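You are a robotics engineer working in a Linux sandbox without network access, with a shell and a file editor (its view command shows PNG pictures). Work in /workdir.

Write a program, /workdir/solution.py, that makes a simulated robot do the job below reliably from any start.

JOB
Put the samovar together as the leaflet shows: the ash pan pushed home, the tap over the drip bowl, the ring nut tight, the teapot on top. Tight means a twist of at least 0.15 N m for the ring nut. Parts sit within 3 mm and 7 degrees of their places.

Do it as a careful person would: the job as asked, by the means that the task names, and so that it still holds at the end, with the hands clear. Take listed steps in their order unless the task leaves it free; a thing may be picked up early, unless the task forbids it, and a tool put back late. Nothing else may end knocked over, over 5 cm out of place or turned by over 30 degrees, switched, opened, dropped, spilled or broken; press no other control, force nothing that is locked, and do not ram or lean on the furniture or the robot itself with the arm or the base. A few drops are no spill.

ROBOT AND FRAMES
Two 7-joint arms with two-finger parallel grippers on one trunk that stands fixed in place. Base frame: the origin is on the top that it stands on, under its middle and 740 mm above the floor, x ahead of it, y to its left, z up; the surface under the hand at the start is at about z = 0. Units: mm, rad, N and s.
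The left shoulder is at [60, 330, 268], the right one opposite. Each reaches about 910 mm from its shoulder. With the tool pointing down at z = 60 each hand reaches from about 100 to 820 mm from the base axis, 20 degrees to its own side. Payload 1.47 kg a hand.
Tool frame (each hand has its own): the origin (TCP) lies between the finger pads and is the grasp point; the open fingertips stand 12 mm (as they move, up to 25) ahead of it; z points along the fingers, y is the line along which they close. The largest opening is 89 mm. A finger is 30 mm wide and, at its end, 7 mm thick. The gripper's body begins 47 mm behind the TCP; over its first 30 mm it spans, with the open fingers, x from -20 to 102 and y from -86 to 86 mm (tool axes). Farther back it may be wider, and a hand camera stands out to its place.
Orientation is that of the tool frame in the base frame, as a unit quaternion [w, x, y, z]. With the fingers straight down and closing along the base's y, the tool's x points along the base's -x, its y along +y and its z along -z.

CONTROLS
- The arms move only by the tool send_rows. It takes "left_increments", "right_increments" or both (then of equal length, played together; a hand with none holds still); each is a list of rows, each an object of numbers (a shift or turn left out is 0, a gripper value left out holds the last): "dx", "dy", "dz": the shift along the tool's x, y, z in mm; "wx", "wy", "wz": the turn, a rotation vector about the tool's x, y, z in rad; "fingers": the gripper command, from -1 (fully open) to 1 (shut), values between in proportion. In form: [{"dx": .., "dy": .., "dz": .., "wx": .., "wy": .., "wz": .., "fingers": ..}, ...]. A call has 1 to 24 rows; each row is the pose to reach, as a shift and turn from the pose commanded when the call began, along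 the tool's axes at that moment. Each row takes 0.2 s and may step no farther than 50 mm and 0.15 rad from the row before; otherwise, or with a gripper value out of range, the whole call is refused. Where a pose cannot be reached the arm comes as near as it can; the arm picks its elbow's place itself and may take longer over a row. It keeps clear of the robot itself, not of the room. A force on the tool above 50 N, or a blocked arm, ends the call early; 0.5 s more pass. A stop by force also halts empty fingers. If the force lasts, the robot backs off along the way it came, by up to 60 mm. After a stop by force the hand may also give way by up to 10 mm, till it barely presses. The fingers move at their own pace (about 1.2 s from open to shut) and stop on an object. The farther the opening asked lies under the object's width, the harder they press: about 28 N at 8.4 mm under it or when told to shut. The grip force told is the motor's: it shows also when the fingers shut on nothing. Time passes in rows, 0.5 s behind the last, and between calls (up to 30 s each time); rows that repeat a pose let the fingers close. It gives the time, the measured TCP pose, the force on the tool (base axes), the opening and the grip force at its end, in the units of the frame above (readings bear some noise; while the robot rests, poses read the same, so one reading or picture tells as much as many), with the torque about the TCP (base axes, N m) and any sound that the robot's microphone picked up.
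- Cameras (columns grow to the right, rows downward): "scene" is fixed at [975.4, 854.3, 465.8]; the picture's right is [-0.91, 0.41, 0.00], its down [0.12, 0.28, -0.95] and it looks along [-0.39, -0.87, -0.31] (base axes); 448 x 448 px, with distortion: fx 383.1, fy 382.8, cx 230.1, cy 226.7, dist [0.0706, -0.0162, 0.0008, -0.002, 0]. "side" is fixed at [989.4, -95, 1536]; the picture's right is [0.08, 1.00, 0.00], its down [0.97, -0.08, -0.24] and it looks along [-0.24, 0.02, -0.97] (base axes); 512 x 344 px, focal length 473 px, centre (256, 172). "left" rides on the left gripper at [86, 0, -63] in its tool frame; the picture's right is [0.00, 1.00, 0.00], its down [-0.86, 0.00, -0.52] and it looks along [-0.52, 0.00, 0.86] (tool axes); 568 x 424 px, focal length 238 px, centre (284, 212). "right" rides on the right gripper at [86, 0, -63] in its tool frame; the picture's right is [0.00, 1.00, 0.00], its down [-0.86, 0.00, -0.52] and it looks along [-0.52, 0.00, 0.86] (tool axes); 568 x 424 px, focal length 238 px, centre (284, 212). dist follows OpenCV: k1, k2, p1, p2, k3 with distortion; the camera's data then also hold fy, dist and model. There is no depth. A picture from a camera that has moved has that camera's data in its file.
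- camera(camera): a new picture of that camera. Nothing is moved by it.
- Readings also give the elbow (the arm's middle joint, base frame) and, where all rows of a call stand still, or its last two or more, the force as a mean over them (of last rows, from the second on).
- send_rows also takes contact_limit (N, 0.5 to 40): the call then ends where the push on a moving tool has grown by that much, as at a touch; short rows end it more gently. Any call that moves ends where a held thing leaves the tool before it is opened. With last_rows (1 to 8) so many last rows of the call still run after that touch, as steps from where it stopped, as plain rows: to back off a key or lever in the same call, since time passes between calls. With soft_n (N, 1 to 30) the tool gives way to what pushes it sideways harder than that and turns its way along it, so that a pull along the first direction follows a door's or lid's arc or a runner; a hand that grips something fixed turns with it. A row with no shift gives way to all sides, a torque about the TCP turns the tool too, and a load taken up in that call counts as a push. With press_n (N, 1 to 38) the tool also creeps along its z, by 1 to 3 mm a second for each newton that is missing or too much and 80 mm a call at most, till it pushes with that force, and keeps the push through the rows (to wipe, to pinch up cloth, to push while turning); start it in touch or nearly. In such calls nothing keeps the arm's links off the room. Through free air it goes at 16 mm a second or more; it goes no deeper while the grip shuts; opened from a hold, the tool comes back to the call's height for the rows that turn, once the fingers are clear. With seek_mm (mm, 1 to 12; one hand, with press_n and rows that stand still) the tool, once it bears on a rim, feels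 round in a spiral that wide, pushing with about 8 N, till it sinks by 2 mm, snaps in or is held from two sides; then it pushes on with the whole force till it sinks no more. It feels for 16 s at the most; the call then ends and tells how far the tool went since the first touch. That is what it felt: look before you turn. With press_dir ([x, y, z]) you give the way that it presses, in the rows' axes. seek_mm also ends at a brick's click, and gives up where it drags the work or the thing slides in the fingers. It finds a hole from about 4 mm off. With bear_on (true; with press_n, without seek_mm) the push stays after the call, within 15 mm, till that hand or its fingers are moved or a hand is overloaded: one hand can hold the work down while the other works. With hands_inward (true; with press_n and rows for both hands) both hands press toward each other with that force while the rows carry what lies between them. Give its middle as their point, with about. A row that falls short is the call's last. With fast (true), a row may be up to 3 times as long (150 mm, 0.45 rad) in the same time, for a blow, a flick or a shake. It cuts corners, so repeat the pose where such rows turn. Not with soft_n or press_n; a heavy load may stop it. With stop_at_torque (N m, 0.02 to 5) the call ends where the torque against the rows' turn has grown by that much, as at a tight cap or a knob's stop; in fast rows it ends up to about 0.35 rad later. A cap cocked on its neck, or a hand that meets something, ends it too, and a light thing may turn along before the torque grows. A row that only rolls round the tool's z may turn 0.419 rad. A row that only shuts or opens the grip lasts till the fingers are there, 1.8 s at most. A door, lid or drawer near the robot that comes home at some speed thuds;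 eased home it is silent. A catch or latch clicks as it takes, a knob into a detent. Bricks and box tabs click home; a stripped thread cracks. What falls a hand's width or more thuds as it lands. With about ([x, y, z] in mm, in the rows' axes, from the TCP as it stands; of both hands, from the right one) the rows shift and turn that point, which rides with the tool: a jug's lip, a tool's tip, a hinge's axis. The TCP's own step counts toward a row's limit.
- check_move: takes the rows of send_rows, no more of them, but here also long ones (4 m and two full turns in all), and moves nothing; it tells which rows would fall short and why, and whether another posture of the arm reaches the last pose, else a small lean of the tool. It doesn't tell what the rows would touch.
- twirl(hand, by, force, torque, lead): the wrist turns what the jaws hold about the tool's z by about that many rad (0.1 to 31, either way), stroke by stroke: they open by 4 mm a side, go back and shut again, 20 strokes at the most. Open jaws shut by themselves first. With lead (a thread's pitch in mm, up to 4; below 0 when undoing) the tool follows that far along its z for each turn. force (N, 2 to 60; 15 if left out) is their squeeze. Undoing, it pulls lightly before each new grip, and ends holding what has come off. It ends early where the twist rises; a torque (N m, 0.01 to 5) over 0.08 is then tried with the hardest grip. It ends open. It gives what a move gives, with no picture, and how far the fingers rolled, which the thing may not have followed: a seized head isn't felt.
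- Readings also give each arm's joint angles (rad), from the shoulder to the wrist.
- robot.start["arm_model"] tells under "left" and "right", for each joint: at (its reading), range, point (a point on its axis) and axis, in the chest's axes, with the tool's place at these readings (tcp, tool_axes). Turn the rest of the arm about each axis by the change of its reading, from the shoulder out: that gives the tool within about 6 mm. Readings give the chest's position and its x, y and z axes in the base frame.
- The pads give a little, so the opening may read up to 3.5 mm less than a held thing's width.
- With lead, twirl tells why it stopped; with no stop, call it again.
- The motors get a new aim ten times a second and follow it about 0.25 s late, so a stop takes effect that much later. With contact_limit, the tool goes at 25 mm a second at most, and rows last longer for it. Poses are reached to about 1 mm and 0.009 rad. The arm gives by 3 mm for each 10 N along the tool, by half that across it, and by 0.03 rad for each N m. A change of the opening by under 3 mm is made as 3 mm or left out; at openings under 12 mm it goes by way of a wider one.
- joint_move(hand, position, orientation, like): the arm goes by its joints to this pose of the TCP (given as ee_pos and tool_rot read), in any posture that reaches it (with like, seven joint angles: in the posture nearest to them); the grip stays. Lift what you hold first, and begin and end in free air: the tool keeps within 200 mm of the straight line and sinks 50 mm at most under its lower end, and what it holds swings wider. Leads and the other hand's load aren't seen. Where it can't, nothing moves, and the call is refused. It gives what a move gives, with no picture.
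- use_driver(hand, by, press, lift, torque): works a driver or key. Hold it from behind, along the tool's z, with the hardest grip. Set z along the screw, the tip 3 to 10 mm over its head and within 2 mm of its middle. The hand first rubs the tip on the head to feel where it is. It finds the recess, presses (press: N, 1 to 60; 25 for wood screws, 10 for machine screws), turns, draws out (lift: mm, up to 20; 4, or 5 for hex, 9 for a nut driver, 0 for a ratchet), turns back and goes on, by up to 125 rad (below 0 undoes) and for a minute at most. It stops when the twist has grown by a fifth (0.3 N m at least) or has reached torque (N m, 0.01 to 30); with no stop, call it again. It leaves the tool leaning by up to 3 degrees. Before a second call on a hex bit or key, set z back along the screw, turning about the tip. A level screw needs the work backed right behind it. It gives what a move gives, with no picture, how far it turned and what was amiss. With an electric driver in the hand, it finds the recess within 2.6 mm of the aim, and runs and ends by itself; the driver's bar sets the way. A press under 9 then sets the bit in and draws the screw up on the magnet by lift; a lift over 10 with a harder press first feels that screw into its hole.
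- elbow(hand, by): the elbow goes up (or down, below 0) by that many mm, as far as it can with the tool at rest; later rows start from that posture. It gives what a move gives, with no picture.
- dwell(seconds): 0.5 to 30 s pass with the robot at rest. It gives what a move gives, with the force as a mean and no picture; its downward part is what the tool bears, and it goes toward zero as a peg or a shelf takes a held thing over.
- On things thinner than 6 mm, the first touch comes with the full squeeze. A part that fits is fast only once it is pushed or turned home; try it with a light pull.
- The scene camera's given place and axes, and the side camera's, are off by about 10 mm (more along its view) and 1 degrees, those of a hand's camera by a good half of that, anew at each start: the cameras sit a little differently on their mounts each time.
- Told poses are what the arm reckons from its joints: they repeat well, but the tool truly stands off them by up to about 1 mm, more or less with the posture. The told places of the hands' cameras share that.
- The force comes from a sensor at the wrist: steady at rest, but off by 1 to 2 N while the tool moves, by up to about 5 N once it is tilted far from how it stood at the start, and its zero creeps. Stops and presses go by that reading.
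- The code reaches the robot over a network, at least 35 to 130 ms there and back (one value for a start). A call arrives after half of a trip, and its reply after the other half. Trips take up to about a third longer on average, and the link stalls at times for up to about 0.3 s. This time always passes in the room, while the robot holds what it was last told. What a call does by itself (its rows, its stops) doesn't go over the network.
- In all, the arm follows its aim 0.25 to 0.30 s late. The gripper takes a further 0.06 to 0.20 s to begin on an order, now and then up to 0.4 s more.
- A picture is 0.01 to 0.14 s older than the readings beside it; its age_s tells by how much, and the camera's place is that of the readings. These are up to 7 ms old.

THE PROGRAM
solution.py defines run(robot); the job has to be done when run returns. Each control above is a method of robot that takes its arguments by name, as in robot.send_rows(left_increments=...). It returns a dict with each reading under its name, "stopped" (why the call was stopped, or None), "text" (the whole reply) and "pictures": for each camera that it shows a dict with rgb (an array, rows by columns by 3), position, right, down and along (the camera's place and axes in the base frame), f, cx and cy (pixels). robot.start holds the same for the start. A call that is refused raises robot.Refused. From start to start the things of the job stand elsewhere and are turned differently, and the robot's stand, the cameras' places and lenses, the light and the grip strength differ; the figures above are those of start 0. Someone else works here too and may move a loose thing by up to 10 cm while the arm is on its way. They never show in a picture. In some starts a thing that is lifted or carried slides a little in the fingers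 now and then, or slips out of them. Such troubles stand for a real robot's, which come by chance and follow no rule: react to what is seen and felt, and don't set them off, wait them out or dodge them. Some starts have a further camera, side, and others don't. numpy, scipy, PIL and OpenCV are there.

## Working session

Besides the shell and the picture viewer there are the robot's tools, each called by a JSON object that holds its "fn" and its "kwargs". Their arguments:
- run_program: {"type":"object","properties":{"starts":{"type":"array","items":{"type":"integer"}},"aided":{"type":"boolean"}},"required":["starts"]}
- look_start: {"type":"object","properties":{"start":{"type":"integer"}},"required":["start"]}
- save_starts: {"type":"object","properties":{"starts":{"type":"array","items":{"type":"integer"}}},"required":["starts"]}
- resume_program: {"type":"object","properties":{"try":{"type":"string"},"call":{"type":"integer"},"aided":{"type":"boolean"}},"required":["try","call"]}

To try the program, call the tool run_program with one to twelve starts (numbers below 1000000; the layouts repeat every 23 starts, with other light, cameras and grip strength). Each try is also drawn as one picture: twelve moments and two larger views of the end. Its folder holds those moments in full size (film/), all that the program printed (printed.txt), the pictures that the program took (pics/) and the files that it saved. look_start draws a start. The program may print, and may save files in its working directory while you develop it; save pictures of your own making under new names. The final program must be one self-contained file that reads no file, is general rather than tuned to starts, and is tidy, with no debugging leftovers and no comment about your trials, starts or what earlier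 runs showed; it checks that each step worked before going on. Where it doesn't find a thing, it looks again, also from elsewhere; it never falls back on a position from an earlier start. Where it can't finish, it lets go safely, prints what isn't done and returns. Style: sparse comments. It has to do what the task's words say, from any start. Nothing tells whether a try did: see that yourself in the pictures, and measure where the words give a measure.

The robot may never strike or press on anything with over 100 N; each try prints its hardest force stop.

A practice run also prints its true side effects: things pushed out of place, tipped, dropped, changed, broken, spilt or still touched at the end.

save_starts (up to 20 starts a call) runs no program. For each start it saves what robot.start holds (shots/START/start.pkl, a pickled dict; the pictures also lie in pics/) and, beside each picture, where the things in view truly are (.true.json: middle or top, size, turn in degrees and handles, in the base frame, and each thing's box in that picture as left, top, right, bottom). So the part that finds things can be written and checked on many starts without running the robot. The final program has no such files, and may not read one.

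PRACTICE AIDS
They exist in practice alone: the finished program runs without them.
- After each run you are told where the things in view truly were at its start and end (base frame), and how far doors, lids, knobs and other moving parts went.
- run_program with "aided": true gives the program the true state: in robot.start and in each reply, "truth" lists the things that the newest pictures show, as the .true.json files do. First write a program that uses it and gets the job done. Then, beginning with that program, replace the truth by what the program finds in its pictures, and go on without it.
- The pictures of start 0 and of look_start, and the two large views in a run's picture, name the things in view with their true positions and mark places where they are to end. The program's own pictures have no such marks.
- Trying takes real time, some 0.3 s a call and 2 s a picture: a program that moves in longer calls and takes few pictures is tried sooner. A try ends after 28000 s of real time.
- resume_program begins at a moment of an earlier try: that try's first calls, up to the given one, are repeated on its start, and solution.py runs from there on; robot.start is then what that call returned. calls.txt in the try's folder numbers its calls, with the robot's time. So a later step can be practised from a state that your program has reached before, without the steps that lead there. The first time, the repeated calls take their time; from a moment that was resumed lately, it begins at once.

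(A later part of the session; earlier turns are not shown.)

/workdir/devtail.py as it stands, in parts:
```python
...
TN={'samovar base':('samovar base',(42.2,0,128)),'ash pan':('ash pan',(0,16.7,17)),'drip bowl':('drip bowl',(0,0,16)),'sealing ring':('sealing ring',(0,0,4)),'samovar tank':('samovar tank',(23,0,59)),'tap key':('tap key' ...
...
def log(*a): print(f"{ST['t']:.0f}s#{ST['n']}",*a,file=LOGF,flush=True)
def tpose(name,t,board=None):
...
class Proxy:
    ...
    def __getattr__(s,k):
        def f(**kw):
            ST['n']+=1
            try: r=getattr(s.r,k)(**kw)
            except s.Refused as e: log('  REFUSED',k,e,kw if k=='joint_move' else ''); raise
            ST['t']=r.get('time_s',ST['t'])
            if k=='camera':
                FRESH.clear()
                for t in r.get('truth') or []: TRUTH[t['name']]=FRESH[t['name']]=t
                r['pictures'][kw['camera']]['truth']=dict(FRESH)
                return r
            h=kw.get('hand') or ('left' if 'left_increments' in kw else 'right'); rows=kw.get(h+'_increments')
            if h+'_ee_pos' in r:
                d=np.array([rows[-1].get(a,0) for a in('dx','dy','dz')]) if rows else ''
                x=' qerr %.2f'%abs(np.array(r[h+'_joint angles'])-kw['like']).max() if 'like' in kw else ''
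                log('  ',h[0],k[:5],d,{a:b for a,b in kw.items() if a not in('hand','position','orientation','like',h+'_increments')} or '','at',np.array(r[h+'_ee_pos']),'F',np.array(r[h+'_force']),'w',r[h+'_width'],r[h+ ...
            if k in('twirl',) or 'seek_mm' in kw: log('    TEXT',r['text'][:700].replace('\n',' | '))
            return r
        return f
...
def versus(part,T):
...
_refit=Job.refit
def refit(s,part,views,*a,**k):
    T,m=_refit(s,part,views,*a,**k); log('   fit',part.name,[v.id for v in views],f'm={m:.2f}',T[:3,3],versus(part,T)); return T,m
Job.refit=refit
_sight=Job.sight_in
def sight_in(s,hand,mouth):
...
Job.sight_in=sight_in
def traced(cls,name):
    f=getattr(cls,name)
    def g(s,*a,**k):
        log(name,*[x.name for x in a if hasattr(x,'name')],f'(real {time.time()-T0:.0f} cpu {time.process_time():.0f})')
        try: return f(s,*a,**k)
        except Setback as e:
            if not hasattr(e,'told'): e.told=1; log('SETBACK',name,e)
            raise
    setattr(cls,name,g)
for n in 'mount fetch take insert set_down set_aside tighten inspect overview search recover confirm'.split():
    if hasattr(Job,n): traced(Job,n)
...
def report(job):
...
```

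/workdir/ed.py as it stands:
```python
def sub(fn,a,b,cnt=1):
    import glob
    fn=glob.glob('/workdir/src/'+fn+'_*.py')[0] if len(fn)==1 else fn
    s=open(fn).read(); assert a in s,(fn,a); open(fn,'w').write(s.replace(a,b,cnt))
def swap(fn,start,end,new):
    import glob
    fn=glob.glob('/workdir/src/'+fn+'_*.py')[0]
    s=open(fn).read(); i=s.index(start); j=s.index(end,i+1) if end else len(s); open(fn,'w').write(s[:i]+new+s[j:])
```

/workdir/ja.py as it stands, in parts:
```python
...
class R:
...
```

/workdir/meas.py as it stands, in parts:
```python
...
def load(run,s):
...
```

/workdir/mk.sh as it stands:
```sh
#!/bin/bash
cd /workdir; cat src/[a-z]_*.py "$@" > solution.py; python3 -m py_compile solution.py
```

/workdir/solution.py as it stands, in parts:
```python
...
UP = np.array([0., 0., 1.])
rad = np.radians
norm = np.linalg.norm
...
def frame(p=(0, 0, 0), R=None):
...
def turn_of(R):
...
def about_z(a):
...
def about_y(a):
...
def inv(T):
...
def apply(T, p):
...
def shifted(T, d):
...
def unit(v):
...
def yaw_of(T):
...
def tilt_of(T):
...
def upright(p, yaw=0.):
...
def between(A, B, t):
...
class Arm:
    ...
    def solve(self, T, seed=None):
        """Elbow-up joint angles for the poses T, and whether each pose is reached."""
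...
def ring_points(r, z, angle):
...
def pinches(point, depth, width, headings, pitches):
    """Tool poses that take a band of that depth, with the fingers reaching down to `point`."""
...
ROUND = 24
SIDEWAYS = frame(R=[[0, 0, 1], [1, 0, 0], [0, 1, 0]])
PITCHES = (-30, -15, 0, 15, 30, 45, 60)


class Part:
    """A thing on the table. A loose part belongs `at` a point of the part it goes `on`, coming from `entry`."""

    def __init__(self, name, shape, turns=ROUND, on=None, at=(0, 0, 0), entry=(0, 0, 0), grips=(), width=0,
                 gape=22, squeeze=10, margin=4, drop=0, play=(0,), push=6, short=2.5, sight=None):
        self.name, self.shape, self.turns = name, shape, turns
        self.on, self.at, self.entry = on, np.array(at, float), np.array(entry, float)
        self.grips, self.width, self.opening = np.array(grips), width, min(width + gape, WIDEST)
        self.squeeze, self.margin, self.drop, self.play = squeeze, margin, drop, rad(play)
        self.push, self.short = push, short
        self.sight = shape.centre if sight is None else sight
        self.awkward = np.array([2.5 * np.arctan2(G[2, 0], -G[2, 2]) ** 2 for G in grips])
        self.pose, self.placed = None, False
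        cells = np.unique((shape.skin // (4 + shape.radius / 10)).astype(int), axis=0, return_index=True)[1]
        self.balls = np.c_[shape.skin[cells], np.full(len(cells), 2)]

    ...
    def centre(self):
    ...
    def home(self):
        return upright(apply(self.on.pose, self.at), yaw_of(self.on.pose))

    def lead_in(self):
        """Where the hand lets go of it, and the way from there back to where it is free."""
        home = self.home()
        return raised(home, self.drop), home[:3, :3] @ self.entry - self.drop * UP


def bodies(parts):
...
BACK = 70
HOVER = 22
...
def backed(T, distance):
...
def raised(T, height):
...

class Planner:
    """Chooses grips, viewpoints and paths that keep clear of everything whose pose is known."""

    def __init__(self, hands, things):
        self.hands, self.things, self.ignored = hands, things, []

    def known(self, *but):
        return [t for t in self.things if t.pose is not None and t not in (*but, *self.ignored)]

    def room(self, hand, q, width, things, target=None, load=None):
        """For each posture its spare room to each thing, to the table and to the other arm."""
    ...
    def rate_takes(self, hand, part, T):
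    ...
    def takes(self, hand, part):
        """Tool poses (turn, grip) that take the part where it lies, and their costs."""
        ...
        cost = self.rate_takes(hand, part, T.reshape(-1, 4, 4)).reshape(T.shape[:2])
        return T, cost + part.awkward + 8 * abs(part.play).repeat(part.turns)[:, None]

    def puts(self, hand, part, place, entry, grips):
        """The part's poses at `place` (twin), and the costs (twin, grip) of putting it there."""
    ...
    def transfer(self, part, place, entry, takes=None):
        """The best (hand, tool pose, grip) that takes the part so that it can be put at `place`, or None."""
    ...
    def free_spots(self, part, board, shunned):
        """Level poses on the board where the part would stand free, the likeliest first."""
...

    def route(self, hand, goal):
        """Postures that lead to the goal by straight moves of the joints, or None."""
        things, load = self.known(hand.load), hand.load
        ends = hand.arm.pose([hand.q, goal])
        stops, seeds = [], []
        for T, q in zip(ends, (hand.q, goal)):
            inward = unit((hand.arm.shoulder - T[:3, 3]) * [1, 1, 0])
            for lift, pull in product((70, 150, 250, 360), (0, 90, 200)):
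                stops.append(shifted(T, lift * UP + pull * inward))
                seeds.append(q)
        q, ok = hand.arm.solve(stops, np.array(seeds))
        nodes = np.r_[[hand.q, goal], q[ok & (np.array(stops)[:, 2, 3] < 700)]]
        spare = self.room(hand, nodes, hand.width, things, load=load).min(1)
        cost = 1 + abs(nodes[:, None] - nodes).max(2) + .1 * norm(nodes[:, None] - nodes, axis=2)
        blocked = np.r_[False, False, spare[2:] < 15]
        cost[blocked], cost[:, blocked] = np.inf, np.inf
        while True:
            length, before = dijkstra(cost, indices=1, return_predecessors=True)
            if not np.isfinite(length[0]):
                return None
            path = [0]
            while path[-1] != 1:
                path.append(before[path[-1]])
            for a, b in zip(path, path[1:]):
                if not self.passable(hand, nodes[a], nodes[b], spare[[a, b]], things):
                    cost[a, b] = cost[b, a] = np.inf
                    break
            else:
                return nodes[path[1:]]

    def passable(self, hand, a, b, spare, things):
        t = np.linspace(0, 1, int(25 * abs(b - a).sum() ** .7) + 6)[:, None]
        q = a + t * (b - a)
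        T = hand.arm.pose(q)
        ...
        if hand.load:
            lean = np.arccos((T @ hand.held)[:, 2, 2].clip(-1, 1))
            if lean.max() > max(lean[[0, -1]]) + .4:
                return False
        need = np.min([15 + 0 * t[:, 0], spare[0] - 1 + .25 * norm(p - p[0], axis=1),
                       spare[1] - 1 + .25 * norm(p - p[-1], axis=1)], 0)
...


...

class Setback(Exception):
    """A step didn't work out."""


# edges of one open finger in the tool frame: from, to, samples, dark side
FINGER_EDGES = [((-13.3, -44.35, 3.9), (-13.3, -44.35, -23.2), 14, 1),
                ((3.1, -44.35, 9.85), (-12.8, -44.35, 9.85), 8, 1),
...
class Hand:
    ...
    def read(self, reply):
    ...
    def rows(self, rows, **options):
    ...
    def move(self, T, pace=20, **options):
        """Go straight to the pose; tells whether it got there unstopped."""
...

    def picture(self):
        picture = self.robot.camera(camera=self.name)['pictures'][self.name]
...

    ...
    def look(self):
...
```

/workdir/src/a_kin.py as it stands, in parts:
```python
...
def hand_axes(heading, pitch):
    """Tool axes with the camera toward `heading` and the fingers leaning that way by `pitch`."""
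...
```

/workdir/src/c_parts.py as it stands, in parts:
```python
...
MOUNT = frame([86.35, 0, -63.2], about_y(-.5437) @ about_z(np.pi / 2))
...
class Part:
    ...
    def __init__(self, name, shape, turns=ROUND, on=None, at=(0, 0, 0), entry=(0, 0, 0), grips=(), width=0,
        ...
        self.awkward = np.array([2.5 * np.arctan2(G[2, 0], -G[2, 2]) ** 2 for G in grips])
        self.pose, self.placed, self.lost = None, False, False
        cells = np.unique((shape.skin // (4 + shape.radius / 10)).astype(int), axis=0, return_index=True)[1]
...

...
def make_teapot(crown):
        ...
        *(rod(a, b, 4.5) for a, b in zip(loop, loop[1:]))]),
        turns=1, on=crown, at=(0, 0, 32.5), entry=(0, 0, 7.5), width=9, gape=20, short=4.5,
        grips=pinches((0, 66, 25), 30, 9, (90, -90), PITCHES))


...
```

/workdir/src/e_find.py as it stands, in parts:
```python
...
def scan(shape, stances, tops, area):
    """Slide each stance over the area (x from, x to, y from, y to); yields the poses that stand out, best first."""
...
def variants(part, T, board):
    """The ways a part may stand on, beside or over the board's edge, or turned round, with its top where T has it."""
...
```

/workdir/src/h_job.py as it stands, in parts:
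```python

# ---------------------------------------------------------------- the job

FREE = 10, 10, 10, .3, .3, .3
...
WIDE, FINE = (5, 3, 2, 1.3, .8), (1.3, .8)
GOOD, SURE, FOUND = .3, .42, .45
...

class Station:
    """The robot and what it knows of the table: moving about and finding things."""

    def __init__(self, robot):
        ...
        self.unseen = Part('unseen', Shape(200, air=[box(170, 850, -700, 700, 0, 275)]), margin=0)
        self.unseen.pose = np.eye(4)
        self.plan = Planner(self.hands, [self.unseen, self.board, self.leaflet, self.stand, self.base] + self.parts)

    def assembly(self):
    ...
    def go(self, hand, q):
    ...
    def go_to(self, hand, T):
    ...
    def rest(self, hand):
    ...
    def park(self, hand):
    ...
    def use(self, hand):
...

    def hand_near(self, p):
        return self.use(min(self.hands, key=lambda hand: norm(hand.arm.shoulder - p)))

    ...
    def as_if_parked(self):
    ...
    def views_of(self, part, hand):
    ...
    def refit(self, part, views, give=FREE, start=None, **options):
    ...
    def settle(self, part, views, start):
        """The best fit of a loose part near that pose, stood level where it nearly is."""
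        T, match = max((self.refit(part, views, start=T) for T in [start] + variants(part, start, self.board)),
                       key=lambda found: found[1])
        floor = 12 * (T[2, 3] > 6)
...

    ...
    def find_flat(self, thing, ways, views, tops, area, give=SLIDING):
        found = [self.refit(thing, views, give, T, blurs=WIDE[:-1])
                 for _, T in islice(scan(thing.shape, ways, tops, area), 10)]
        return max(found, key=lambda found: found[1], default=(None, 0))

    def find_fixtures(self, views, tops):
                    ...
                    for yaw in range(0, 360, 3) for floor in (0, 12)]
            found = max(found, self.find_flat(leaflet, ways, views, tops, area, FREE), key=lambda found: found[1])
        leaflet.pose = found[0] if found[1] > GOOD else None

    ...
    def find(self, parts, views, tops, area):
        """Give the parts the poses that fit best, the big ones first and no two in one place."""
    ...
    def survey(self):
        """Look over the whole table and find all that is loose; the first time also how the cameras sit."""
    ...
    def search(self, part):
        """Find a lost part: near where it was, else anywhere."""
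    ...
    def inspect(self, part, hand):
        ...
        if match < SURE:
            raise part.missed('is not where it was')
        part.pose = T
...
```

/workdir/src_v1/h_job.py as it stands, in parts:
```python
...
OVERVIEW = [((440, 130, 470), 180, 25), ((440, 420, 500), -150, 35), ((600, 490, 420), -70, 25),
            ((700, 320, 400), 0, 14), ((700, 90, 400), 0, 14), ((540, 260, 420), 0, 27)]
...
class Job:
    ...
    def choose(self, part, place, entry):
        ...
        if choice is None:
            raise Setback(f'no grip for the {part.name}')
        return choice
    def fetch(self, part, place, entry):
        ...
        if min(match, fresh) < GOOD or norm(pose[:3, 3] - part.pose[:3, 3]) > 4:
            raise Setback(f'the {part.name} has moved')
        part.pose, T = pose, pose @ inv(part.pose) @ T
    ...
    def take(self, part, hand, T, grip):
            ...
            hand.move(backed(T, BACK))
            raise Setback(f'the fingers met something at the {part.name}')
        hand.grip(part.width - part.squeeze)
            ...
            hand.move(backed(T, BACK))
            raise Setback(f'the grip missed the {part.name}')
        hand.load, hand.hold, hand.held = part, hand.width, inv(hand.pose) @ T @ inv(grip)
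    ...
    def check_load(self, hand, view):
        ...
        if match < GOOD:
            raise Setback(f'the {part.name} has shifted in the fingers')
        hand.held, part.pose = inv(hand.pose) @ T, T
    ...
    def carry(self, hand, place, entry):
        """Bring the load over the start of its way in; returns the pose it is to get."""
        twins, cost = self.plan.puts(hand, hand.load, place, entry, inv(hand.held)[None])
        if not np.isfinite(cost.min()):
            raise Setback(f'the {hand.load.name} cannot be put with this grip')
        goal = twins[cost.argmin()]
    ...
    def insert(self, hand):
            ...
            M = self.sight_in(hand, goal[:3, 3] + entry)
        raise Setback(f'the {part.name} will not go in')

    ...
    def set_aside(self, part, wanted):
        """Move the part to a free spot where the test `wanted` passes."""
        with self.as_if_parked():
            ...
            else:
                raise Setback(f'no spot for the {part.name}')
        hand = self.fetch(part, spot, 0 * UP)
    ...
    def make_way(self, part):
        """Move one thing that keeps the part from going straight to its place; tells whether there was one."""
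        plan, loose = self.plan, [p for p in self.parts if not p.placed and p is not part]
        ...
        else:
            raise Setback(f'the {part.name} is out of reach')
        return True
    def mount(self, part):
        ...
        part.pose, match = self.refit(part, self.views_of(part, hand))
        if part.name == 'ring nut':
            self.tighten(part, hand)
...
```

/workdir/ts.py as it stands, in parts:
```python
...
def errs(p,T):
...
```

```bash
cd /workdir; python3 - <<'E'
from ed import *
# ---- parts
sub('c','''class Part:
''','''class Setback(Exception):
    """A step didn't work out."""


class Part:
''')
sub('g','''class Setback(Exception):
    """A step didn't work out."""


''','')
sub('c',"self.pose, self.placed, self.lost = None, False, False","self.pose, self.placed, self.lost, self.tried = None, False, False, []")
sub('c','''    def lead_in(self):''','''    def nearest_home(self):
        """Its place, turned as little from its present pose as its symmetry allows."""
        if self.turns == ROUND:
            return upright(self.home()[:3, 3], yaw_of(self.pose))
        return max(self.twins(self.home()), key=lambda T: T[:3, 0] @ self.pose[:3, 0])

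    def missed(self, how):
        self.lost = True
        return Setback(f'the {self.name} {how}')

    def lead_in(self):''')
sub('c','''        return upright(apply(self.on.pose, self.at), yaw_of(self.on.pose))''','''        guide = self.on
        while guide.turns > 1:
            guide = guide.on
        return upright(apply(self.on.pose, self.at), yaw_of(guide.pose))''')
sub('c',"PITCHES = (-30, -15, 0, 15, 30, 45, 60)","PITCHES = (-60, -45, -30, -15, 0, 15, 30, 45, 60)")
# ---- planner
sub('f','''        return T, cost + part.awkward + 8''','''        for R in part.tried:
            cost += .7 * ((T[..., :3, :3] * R).sum((2, 3)) > 2.8)
        return T, cost + part.awkward + 8''')
swap('f',"    def route(","    def passable",'''    def route(self, hand, goal):
        """Postures that lead to the goal by straight moves of the joints, or None."""
        things, (start, end) = self.known(hand.load), hand.arm.pose([hand.q, goal])
        stops, seeds = [], []
        for T, q in (start, hand.q), (end, goal):
            inward = unit((hand.arm.shoulder - T[:3, 3]) * [1, 1, 0])
            for lift, pull in product((70, 150, 250, 360), (0, 90, 200)):
                stops.append(shifted(T, lift * UP + pull * inward))
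                seeds.append(q)
        long_way = -2 * np.pi * np.sign(yaw_of(end @ inv(start)))
        for t, height, swing in product((.17, .33, .5, .67, .83), (300, 440), (0, long_way)):
            T = between(start, end, t)
            inward = unit((hand.arm.shoulder - T[:3, 3]) * [1, 1, 0])
            stops.append(frame([*(T[:3, 3] + 70 * inward)[:2], height], about_z(t * swing) @ T[:3, :3]))
            seeds.append(hand.q + t * (goal - hand.q))
        q, ok = hand.arm.solve(stops, np.array(seeds))
        nodes = np.r_[[hand.q, goal], q[ok & (np.array(stops)[:, 2, 3] < 700)]]
        spare = self.room(hand, nodes, hand.width, things, load=hand.load).min(1)
        for gap, lean in (15, .4), (7, 1):
            cost = 1 + abs(nodes[:, None] - nodes).max(2) + .1 * norm(nodes[:, None] - nodes, axis=2)
            blocked = np.r_[False, False, spare[2:] < gap]
            cost[blocked], cost[:, blocked] = np.inf, np.inf
            while path := shortest_path(cost):
                for a, b in zip(path, path[1:]):
                    if not self.passable(hand, nodes[a], nodes[b], spare[[a, b]], things, gap, lean):
                        cost[a, b] = cost[b, a] = np.inf
                        break
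                else:
                    return nodes[path[1:]]
        return None

''')
sub('f','def passable(self, hand, a, b, spare, things):','def passable(self, hand, a, b, spare, things, gap, lean):')
sub('f','''            lean = np.arccos((T @ hand.held)[:, 2, 2].clip(-1, 1))
            if lean.max() > max(lean[[0, -1]]) + .4:''','''            tilt = np.arccos((T @ hand.held)[:, 2, 2].clip(-1, 1))
            if tilt.max() > max(tilt[[0, -1]]) + lean:''')
sub('f','need = np.min([15 + 0','need = np.min([gap + 0')
sub('f','''class Planner:''','''def shortest_path(cost):
    """The nodes from 0 to 1; none if there is no way."""
    length, before = dijkstra(cost, indices=1, return_predecessors=True)
    path = [0] if np.isfinite(length[0]) else []
    while path and path[-1] != 1:
        path.append(before[path[-1]])
    return path


class Planner:''')
# ---- hand
sub('g','''    def picture(self):''','''    def slipped(self):
        return self.load is not None and self.width < self.hold - 3

    def check_grip(self):
        if self.slipped():
            raise self.let_go().missed('slipped out')

    def let_go(self):
        part, self.load = self.load, None
        part.pose = self.pose @ self.held
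        self.grip(part.width + 10)
        self.back_off()
        return part

    def back_off(self):
        self.move(backed(self.pose, 25), 8)
        self.move(backed(self.pose, BACK - 25))

    def picture(self):''')
sub('h','''    def hand_near(self, p):''','''    def hand_at_work(self):
        return max(self.hands, key=lambda hand: norm(hand.pose[:3, 3] - self.rest(hand)[:3, 3]))

    def hand_near(self, p):''')
E
cat > src/i_job.py <<'E'


# ---------------------------------------------------------------- the job

HELD = 2, 2, 2, .08, .08, .08
STANDING = 3, 3, .3, .002, .002, .01
SEATED = 3, 3, .4, .004, .004, .1
NUDGES = [0 * UP] * 2 + [ring_points(r, 0, 2.4 * k) for k, r in enumerate(np.linspace(1.2, 4, 10))]
TRIES = 8
TIGHT = .2


def apart(A, B):
    return norm(A[:3, 3] - B[:3, 3]), norm(turn_of(A[:3, :3] @ B[:3, :3].T))


class Job(Station):
    """Taking, putting and checking the parts."""

    # taking

    def choose(self, part, place, entry):
        with self.as_if_parked():
            choice = self.plan.transfer(part, place, entry)
        if choice is None:
            raise Setback(f'no grip for the {part.name}')
        return choice

    def fetch(self, part, place, entry):
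        """Lift the part with a grip that suits the place; returns the hand."""
        views = self.inspect(part, self.use(self.choose(part, place, entry)[0]))
        hand, T, grip = self.choose(part, place, entry)
        self.go_to(self.use(hand), backed(T, BACK))
        hand.grip(part.opening)
        view = hand.look()
        pose, match = self.settle(part, views + [view], part.pose)
        fresh = self.refit(part, [view], (1, 1, 1, .02, .02, .02), pose, blurs=FINE)[1]
        planned, T = T, pose @ inv(part.pose) @ T
        if min(match, fresh) < GOOD or np.any(np.greater(apart(T, planned), (4, .15))):
            raise Setback(f'the {part.name} has moved')
        part.pose = pose
        self.grasp(part, hand, T, grip)
        for height, pace in (15, 5), (45, 12):
            hand.move(raised(hand.pose, height), pace)
            hand.check_grip()
        self.check_load(hand, hand.look())
        return hand

    def grasp(self, part, hand, T, grip):
        part.tried.append(T[:3, :3])
        if not (hand.move(backed(T, 35), contact_limit=8) and hand.move(T, 5, contact_limit=6)):
            hand.move(backed(T, BACK))
            raise Setback(f'the fingers met something at the {part.name}')
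        hand.grip(part.width - part.squeeze)
        if abs(hand.width - part.width + 1.5) > 3.5:
            hand.grip(part.opening)
            hand.move(backed(T, BACK))
            raise Setback(f'the grip missed the {part.name}')
        hand.load, hand.hold, hand.held = part, hand.width, inv(hand.pose) @ T @ inv(grip)
        hand.held[1, 3] -= (hand.held @ grip)[1, 3]

    def check_load(self, hand, view):
        """Update how the load sits in the fingers."""
        hand.check_grip()
        part = hand.load
        T, match = self.refit(part, [view], HELD, hand.pose @ hand.held, blurs=WIDE)
        if match < SURE:
            starts = [raised(hand.pose @ frame(R=about_y(swing)) @ hand.held, -slide)
                      for swing, slide in product((0, -.2, .2, -.4, .4), (0, 8))]
            slid = best_fit(self.refit(part, [view], HELD, start, blurs=WIDE) for start in starts[1:])
            T, match = slid if slid[1] > match + .08 else (T, match)
        if match < .22:
            raise Setback(f'the {part.name} has shifted in the fingers')
        hand.held, part.pose = inv(hand.pose) @ T, T

    # putting

    def carry(self, hand, place, entry):
        """Bring the load over the start of its way in; returns the pose it is to get."""
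        twins, cost = self.plan.puts(hand, hand.load, place, entry, inv(hand.held)[None])
        q, _ = hand.arm.solve(raised(shifted(twins, entry), HOVER) @ inv(hand.held))
        cost = cost[:, 0] + .3 * abs(q - hand.q).max(1)
        if not np.isfinite(cost.min()):
            raise Setback(f'the {hand.load.name} cannot be put with this grip')
        self.go(hand, q[cost.argmin()])
        return twins[cost.argmin()]

    def sight(self, part, views, focus):
        """The correction to the pose of the samovar, without the part, that these views give near `focus`."""
        group = [other for other in self.assembly() if other is not part]
        M, match = fit(bodies(group), views, bodies(self.plan.known(self.board, *group)), STANDING, focus=focus)
        if match < .12:
            raise self.base.missed('is not where it was')
        return M if match > GOOD else np.eye(4)

    def sight_in(self, hand, goal, entry):
        view = hand.look()
        self.check_load(hand, view)
        return self.sight(hand.load, [view], goal[:3, 3] + entry) @ goal

    def feed(self, hand, goal, entry, start):
        """Move the load by feel from `start` on its way in to the goal; if it sticks, try again beside that."""
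        part, way, seen = hand.load, unit(entry), goal
        float_by, beyond = (1.5 * UP, 2) if way[2] == 0 else (0 * UP, 0 if part.drop else 3)
        for nudge in NUDGES:
            hand.move(shifted(seen, start + 2 * UP + nudge) @ inv(hand.held), 5, contact_limit=5)
            hand.check_grip()
            hand.move(shifted(seen, float_by + nudge - beyond * way) @ inv(hand.held), 10, contact_limit=part.push)
            hand.check_grip()
            if ((hand.pose @ hand.held)[:3, 3] - seen[:3, 3]) @ way < part.short:
                hand.let_go()
                return
            hand.move(shifted(seen, entry + (2 + 4 * way[2]) * UP + nudge) @ inv(hand.held), 10)
            seen, start = self.sight_in(hand, goal, entry), entry
        hand.move(raised(hand.pose, HOVER), 8)
        raise Setback(f'the {part.name} will not go in')

    @contextmanager
    def placing(self, hand):
        """What leaves the fingers on its way in counts as placed until a look says otherwise."""
        part, part.placed = hand.load, False
        try:
            yield
        except Setback:
            if hand.load:
                raise
        part.placed, part.lost, part.margin = True, False, 1
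        part.pose = part.nearest_home()

    def insert(self, hand):
        place, entry = hand.load.lead_in()
        seen = goal = self.carry(hand, place, entry)
        with self.placing(hand):
            for height in (HOVER, 8):
                hand.move(shifted(seen, entry + height * UP) @ inv(hand.held), 8, contact_limit=8)
                seen = self.sight_in(hand, goal, entry)
            self.feed(hand, seen, entry, entry)

    def set_down(self, hand, spot):
        goal = self.carry(hand, spot, 0 * UP)
        with suppress(Setback):
            self.check_load(hand, hand.look())
        if hand.load and hand.move(raised(goal, 8) @ inv(hand.held), 8, contact_limit=6):
            hand.move(raised(goal, -4) @ inv(hand.held), 4, contact_limit=5)
        if hand.load:
            hand.let_go()

    def put_away(self, hand):
        """Get rid of the load: on a free spot if there is one, else on what lies below."""
        part = hand.load
        spots = islice(self.plan.free_spots(part, self.board, self.base.pose[:3, 3]), 60)
        grip = inv(hand.held)[None]
        for spot in islice((T for T in spots if np.isfinite(self.plan.puts(hand, part, T, 0 * UP, grip)[1]).any()), 3):
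            with suppress(Setback):
                self.set_down(hand, spot)
            if not hand.load:
                return
        lowest = apply(hand.pose @ hand.held, part.shape.skin)[:, 2].min()
        hand.move(raised(hand.pose, -lowest), 10, contact_limit=5)
        hand.let_go().lost = True

    # checking

    def measure(self, part):
        """Look at a placed part; tells whether it sits as it should."""
        views = self.views_of(part, self.hand_at_work())
        M = self.sight(part, views, part.centre())
        for other in self.assembly():
            other.pose = M @ other.pose
        home, entry = part.nearest_home(), part.home()[:3, :3] @ part.entry
        part.pose, match = self.refit(part, views, SEATED, home)
        steps = np.arange(0, norm(entry) + 1, 12) if match < SURE else [0]
        T, loose_match = best_fit(self.refit(part, views, FREE, shifted(home, s * unit(entry))) for s in steps)
        if loose_match > match + .08:
            part.pose, match = T, loose_match
        if match < GOOD:
            part.placed, part.margin = False, 4
            raise part.missed('is not in its place')
        distance, angle = apart(part.pose, part.nearest_home())
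        return distance < part.leeway and angle < rad(4.5)

    def adjust(self, part):
        """Take a part that sits badly and put it right."""
        hand, T, grip = self.choose(part, part.pose, 0 * UP)
        self.go_to(self.use(hand), backed(T, BACK))
        hand.grip(part.opening)
        goal, entry = raised(part.nearest_home(), part.drop), part.lead_in()[1]
        depth = max((part.pose[:3, 3] - goal[:3, 3]) @ unit(entry), 0)
        self.grasp(part, hand, T, grip)
        with self.placing(hand):
            hand.move(raised(hand.pose, 2), 2)
            self.feed(hand, goal, entry, depth * unit(entry))

    def confirm(self, part):
        for _ in range(2):
            if self.measure(part):
                return
            self.adjust(part)
        if not self.measure(part):
            if apart(part.pose, part.nearest_home())[0] > 5:
                raise Setback(f'the {part.name} will not sit in its place')
            self.doubts.append(f'the {part.name} sits a little off its place')

    def tighten(self, nut):
        T = np.array([nut.home() @ G for G in pinches((0, 0, 11), 12, nut.width, range(0, 360, 30), [0])])
        with self.as_if_parked():
            cost = np.array([self.plan.rate_takes(hand, nut, T) for hand in self.hands])
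        if not np.isfinite(cost.min()):
            raise Setback('the ring nut is out of reach')
        hand, T = self.use(self.hands[cost.min(1).argmin()]), T[cost.min(0).argmin()]
        self.go_to(hand, backed(T, BACK))
        hand.grip(nut.width + 12)
        try:
            view = hand.look()
            nut.pose = raised(nut.home(), 6)
            M = self.sight(nut, [view], nut.centre())
            hand.move(M @ T, 8, contact_limit=6)
            hand.grip(nut.width - 4)
            if abs(hand.width - nut.width + 1) > 2.5:
                nut.placed = False
                raise nut.missed('is not on the chimney')
            if not any(hand.twirl(TIGHT + .05) and hand.resists(nut.width, TIGHT) for _ in range(6)):
                raise Setback('the ring nut will not get tight')
        finally:
            hand.grip(nut.width + 12)
            hand.back_off()
        nut.pose = nut.home()

    # making way

    def set_aside(self, part, wanted):
        """Move the part to a free spot where the test `wanted` passes."""
        with self.as_if_parked():
            takes, pose = [self.plan.takes(hand, part) for hand in self.hands], part.pose
            for spot in islice(self.plan.free_spots(part, self.board, self.base.pose[:3, 3]), 80):
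                if self.plan.transfer(part, spot, 0 * UP, takes):
                    part.pose = spot
                    suits, part.pose = wanted(), pose
                    if suits:
                        break
            else:
                raise Setback(f'no spot for the {part.name}')
        hand = self.fetch(part, spot, 0 * UP)
        self.set_down(hand, spot)
        part.tried = []
        self.inspect(part, hand)

    def make_way(self, part):
        """Move one thing that keeps the part from going straight to its place; tells whether there was one."""
        plan, loose = self.plan, [p for p in self.loose() if p is not part and p.pose is not None]
        with self.as_if_parked():
            if plan.transfer(part, *part.lead_in()):
                return False
            test = next((partial(can, part) for can in (plan.can_put, plan.can_take) if not can(part)), None)
            blockers = test and plan.blockers(test, loose)
        if test is None:
            self.set_aside(part, lambda: plan.transfer(part, *part.lead_in()))
        elif blockers:
            self.set_aside(blockers[0], partial(plan.without, blockers[1:], test))
        elif len(self.assembly()) == 1 and test.func == plan.can_put:
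            self.set_aside(self.base, partial(plan.without, loose, lambda: all(map(plan.can_put, self.parts[:2]))))
        else:
            self.inspect(part, self.hand_near(part.centre()))
            raise Setback(f'the {part.name} is out of reach')
        return True

    # the steps

    def recover(self, wanted):
        """Empty the hands and find what has been lost."""
        for hand in self.hands:
            if hand.load:
                self.put_away(hand)
        if self.base.lost:
            placed = self.assembly()[1:]
            for part in placed:
                part.pose = None
            self.search(self.base)
            for part in placed:
                part.pose = part.home()
        for part in self.loose():
            if part.lost and (part is wanted or part.pose is not None):
                self.search(part)

    def mount(self, part):
        self.recover(part)
        if not part.placed:
            for _ in range(5):
                if not self.make_way(part):
                    break
            self.insert(self.fetch(part, *part.lead_in()))
        if part.name == 'ring nut':
            self.tighten(part)
        self.confirm(part)

    def finish(self):
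        for hand in self.hands:
            if hand.load:
                self.put_away(hand)
        for hand in self.hands:
            with suppress(Setback):
                self.park(hand)


def persist(step, *args):
    for _ in range(TRIES - 1):
        with suppress(Setback):
            return step(*args)
    return step(*args)


def run(robot):
    job = Job(robot)
    left = list(job.parts)
    try:
        persist(job.survey)
        while left:
            persist(job.mount, left[0])
            left.pop(0)
    except Setback as setback:
        print(f'Stopped: {setback}. Not done: {", ".join(part.name for part in left)}.')
    job.finish()
    for doubt in job.doubts:
        print(f'In doubt: {doubt}.')
E
python3 - <<'E'
from ed import *
sub('h',"# ---------------------------------------------------------------- the job","# ---------------------------------------------------------------- the table")
sub('h',"        self.unseen.pose = np.eye(4)\n        self.plan","        self.unseen.pose, self.doubts = np.eye(4), []\n        self.plan")
sub('h','''class Station:''','''def best_fit(fits):
    return max(fits, key=lambda found: found[1], default=(None, 0))


class Station:''')
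sub('h','''        T, match = max((self.refit(part, views, start=T) for T in [start] + variants(part, start, self.board)),
                       key=lambda found: found[1])''','''        T, match = best_fit(self.refit(part, views, start=T) for T in [start] + variants(part, start, self.board))''')
sub('h','''        found = [self.refit(thing, views, give, T, blurs=WIDE[:-1])
                 for _, T in islice(scan(thing.shape, ways, tops, area), 10)]
        return max(found, key=lambda found: found[1], default=(None, 0))''','''        return best_fit(self.refit(thing, views, give, T, blurs=WIDE[:-1])
                        for _, T in islice(scan(thing.shape, ways, tops, area), 10))''')
sub('h',"max(found, self.find_flat(leaflet, ways, views, tops, area, FREE), key=lambda found: found[1])","best_fit([found, self.find_flat(leaflet, ways, views, tops, area, FREE)])")
sub('c',"push=6, short=2.5, sight=None):","push=6, short=2.5, leeway=2.8, sight=None):")
sub('c',"self.push, self.short = push, short","self.push, self.short, self.leeway = push, short, leeway")
sub('c',"gape=20, short=4.5,","gape=20, short=4.5, leeway=1.8,")
sub('g','''    def slipped(self):''','''    def twirl(self, torque):
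        """Screw on what is between the fingers; tells whether it came to a stop."""
        reply = self.read(self.robot.twirl(hand=self.name, by=12, force=20, torque=torque, lead=PITCH))
        self.aim = self.pose[:3, :3]
        return 'twist' in (reply['stopped'] or '')

    def resists(self, width, torque):
        """Whether what is between the fingers withstands that twist."""
        self.grip(width - 10)
        reply = self.rows([{'wz': .02 * k} for k in range(1, 13)], stop_at_torque=torque)
        self.grip(width + 8)
        self.aim = self.pose[:3, :3]
        return 'torque' in (reply['stopped'] or '')

    def slipped(self):''')
sub('g',"lead=PITCH","lead=3")
s=open('devtail.py').read()
s=s.replace("log('    TEXT',r['text'][:700].replace('\\n',' | '))","log('    TEXT',r[h+'_wrist_torque'],r['text'][r['text'].find('chest axes'):][60:].replace('\\n',' | '))").replace("or 'seek_mm' in kw","or 'stop_at_torque' in kw")
a=s.index("_sight=Job.sight_in"); b=s.index("def traced")
s=s[:a]+'''_fit=fit
def fit(*a,**k):
    r=_fit(*a,**k); ST['m']=r[1]; return r
_sight=Job.sight
def sight(s,part,views,focus):
    M=_sight(s,part,views,focus); log('   sight',f"m={ST['m']:.2f}",apply(M,focus)-focus,'yaw %.1f'%np.degrees(yaw_of(M)),versus(part.on,M@part.on.pose)); return M
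Job.sight=sight
_measure=Job.measure
def measure(s,part):
    r=_measure(s,part); t=TRUTH.get(TN[part.name][0]); o=TRUTH.get(TN[part.on.name][0]); h=part.nearest_home()
    log('   MEASURED',part.name,r,h[:3,:3].T@(part.pose[:3,3]-h[:3,3]),'ang %.1f'%np.degrees(apart(part.pose,h)[1]),*(['true',h[:3,:3].T@(tpose(part.name,t)[:3,3]-apply(tpose(part.on.name,dict(o,tilt=0)),part.at)),t['tilt'],versus(part,part.pose)] if t and o else [])); return r
Job.measure=measure
_interpret=Job.interpret
def interpret(s,*a):
    ST['quiet']=1
    try: _interpret(s,*a)
    finally: ST['quiet']=0
    for p in [s.board,s.leaflet,s.base]+s.loose(): log('   found',p.name,*(['NONE'] if p.pose is None else [p.pose[:3,3],'yaw %.0f tilt %.0f'%(np.degrees(yaw_of(p.pose)),np.degrees(tilt_of(p.pose))),versus(p,p.pose)]))
Job.interpret=interpret
def quietly(name,after):
    f=getattr(Job,name)
    def g(s,*a,**k):
        q=ST.get('quiet'); ST['quiet']=1
        try: r=f(s,*a,**k)
        finally: ST['quiet']=q
        if not q: after(r,*a)
        return r
    setattr(Job,name,g)
quietly('settle',lambda r,p,vs,st:log('   settle',p.name,[v.id for v in vs],f'm={r[1]:.2f}',r[0][:3,3],versus(p,r[0])))
quietly('find',lambda r,ps,*a:[log('   find',p.name,*(['NONE'] if p.pose is None else [p.pose[:3,3],'tilt %.0f'%np.degrees(tilt_of(p.pose)),versus(p,p.pose)])) for p in ps])
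'''+s[b:]
s=s.replace("T,m=_refit(s,part,views,*a,**k); log('   fit',","T,m=_refit(s,part,views,*a,**k); ST.get('quiet') or log('   fit',")
s=s.replace("'mount fetch take insert set_down set_aside tighten inspect overview search recover confirm'","'mount fetch grasp insert feed set_down put_away set_aside tighten inspect survey search adjust measure'")
s=s.replace("e.told=1; log('SETBACK',name,e)","e.told=1; log('SETBACK',name,e); ST.setdefault('sb',[]).append(f\"{ST['n']}:{e}\")")
s+='''_run=run
def run(robot):
    robot=Proxy(robot)
    try: _run(robot)
    except Exception: log(traceback.format_exc()); print(traceback.format_exc()[-400:])
    report(ST['job']); log('END',ST.get('sb'))
'''
open('devtail.py','w').write(s)
E
./mk.sh devtail.py; python3 -m pyflakes solution.py 2>/dev/null | head; grep -n "" src/h_job.py | sed -n 150,215p
```

```text
150:                    for yaw in range(0, 360, 3) for floor in (0, 12)]
151:            found = best_fit([found, self.find_flat(leaflet, ways, views, tops, area, FREE)])
152:        leaflet.pose = found[0] if found[1] > GOOD else None
153:
154:    def rated(self, part, views, tops, area, fallen=False):
155:        """(rating, pose) at the likeliest places that no other thing takes up."""
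156:        found, others = [], self.plan.known(part, self.board, self.stand)
157:        for _, T in islice(scan(part.shape, stances(part, fallen), tops, area), 25):
158:            near = nearest_views(views, apply(T, part.shape.centre), 4)
159:            if near and not any(overlaps(part, T, other) for other in others):
160:                T, match = self.settle(part, near, self.refit(part, near, start=T, blurs=(3, 2))[0])
161:                if -4 < apply(T, part.shape.skin)[:, 2].min() < 20:
162:                    found.append((match + .3 * colour_match(part.shape, T, near), T))
163:                if len(found) > 4:
164:                    break
165:        return found
166:
167:    def find(self, parts, views, tops, area):
168:        """Give the parts the poses that fit best, the big ones first and no two in one place."""
169:        for part in parts:
170:            part.pose = None
171:        big = sorted((part for part in parts if part.shape.radius > 60), key=lambda part: -part.shape.radius)
172:        ratings = {}
173:        for group in [[part] for part in big] + [[part for part in parts if part not in big]]:
174:            for part, (rating, T) in zip(group, shared_out(group, [self.rated(p, views, tops, area) for p in group])):
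175:                part.pose, ratings[part] = T if rating > FOUND else None, rating
176:        for part in parts:
177:            if ratings[part] < .6 and part is not self.base:
178:                for rating, T in self.rated(part, views, tops, area, fallen=True):
179:                    if rating > max(ratings[part], FOUND) + .05:
180:                        part.pose, ratings[part] = T, rating
181:            part.lost = part.pose is None
182:
183:    def survey(self):
184:        """Look over the whole table and find all that is loose; the first time also how the cameras sit."""
185:        views, first = [], self.board.pose is None
186:        for hand in self.hands:
187:            hand.grip(WIDEST)
188:            self.park(hand)
189:        for hand in self.hands:
190:            pictures = self.overview(hand)
191:            if first:
192:                hand.mount = camera_mount(pictures)
193:            views += [hand.view(picture) for picture in pictures]
194:        self.interpret(views, first)
195:
196:    def interpret(self, views, first):
197:        tops, self.unseen.pose = [TopView(view) for view in views], None
198:        try:
199:            if first:
200:                self.find_fixtures(views, tops)
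201:            missing = [self.base] * (first or self.base.lost) + self.loose()
202:            self.find(missing, views, tops, around(self.board.pose[:3, 3], 260, 560) if first else TABLE)
203:        finally:
204:            self.unseen.pose = np.eye(4) if self.base.pose is None else None
205:
206:    def search(self, part):
207:        """Find a lost part: near where it was, else anywhere."""
208:        if part.pose is not None:
209:            p = part.centre() * [1, 1, 0] + 30 * UP
210:            views = self.views_at(self.hand_near(p), p, 260 + part.shape.radius, 3, part)
211:            self.find([part], views, [TopView(view) for view in views], around(p, 150, 150))
212:        if part.lost:
213:            self.survey()
214:        if part.lost:
215:            raise Setback(f'the {part.name} was not found')
```

```bash
cd /workdir; python3 - <<'E'
from ed import *
sub('i',"        if match < .12:\n","        if match < .12 and len(self.assembly()) < 5:\n")
E
./mk.sh devtail.py; cat > sm.py <<'E'
# offline smoke test: a kinematic stand-in for the robot that replays one run's survey pictures
from ts import *
views,poses,T=survey('009_start1019'); j=Job(R()); j.interpret(views,True)
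print([(p.name,errs(p,T)) for p in [j.leaflet,j.base]+j.parts])
for h in j.hands:
    q,ok=h.arm.solve(j.rest(h)); j.unseen.pose=np.eye(4); print(j.plan.route(h,q[0]) is not None); h.q=q[0]; h.pose=j.rest(h)
for h in j.hands:
    side=np.sign(h.arm.shoulder[1])
    for (x,y,z),heading,pitch in OVERVIEW:
        Rm=hand_axes(side*rad(heading),rad(pitch)); q,ok=h.arm.solve([frame([x,side*y,z+lift]-Rm@MOUNT[:3,3],Rm) for lift in (0,70,140)])
        print(ok,j.plan.room(h,q,h.width,[j.unseen]).min(1),len(j.plan.route(h,q[0])))
E
python3 sm.py
```

```text
[('leaflet', '3'), ('samovar base', '1'), ('ash pan', '1'), ('drip bowl', '1/t-9'), ('sealing ring', '1'), ('samovar tank', '1'), ('tap key', '0'), ('tank lid', '2'), ('ring nut', '1'), ('crown', '1'), ('teapot', '2'), ('infuser', '1'), ('teapot lid', '1')]
True
True
[ True  True  True] [20. 20. 20.] 1
[ True False False] [20. 20. 20.] 1
[ True False False] [20. 20. 20.] 1
[ True  True False] [20. 20. 20.] 1
[ True  True  True] [20. 20. 20.] 1
[ True  True  True] [20. 20. 20.] 1
[ True  True  True] [20. 20. 20.] 1
[ True  True  True] [20. 20. 20.] 1
[ True False False] [20. 20. 20.] 1
[ True False False] [20. 20. 20.] 1
[ True  True False] [20. 20. 20.] 1
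[ True  True  True] [20. 20. 20.] 1
[ True  True  True] [20. 20. 20.] 1
[ True  True  True] [20. 20. 20.] 1
```

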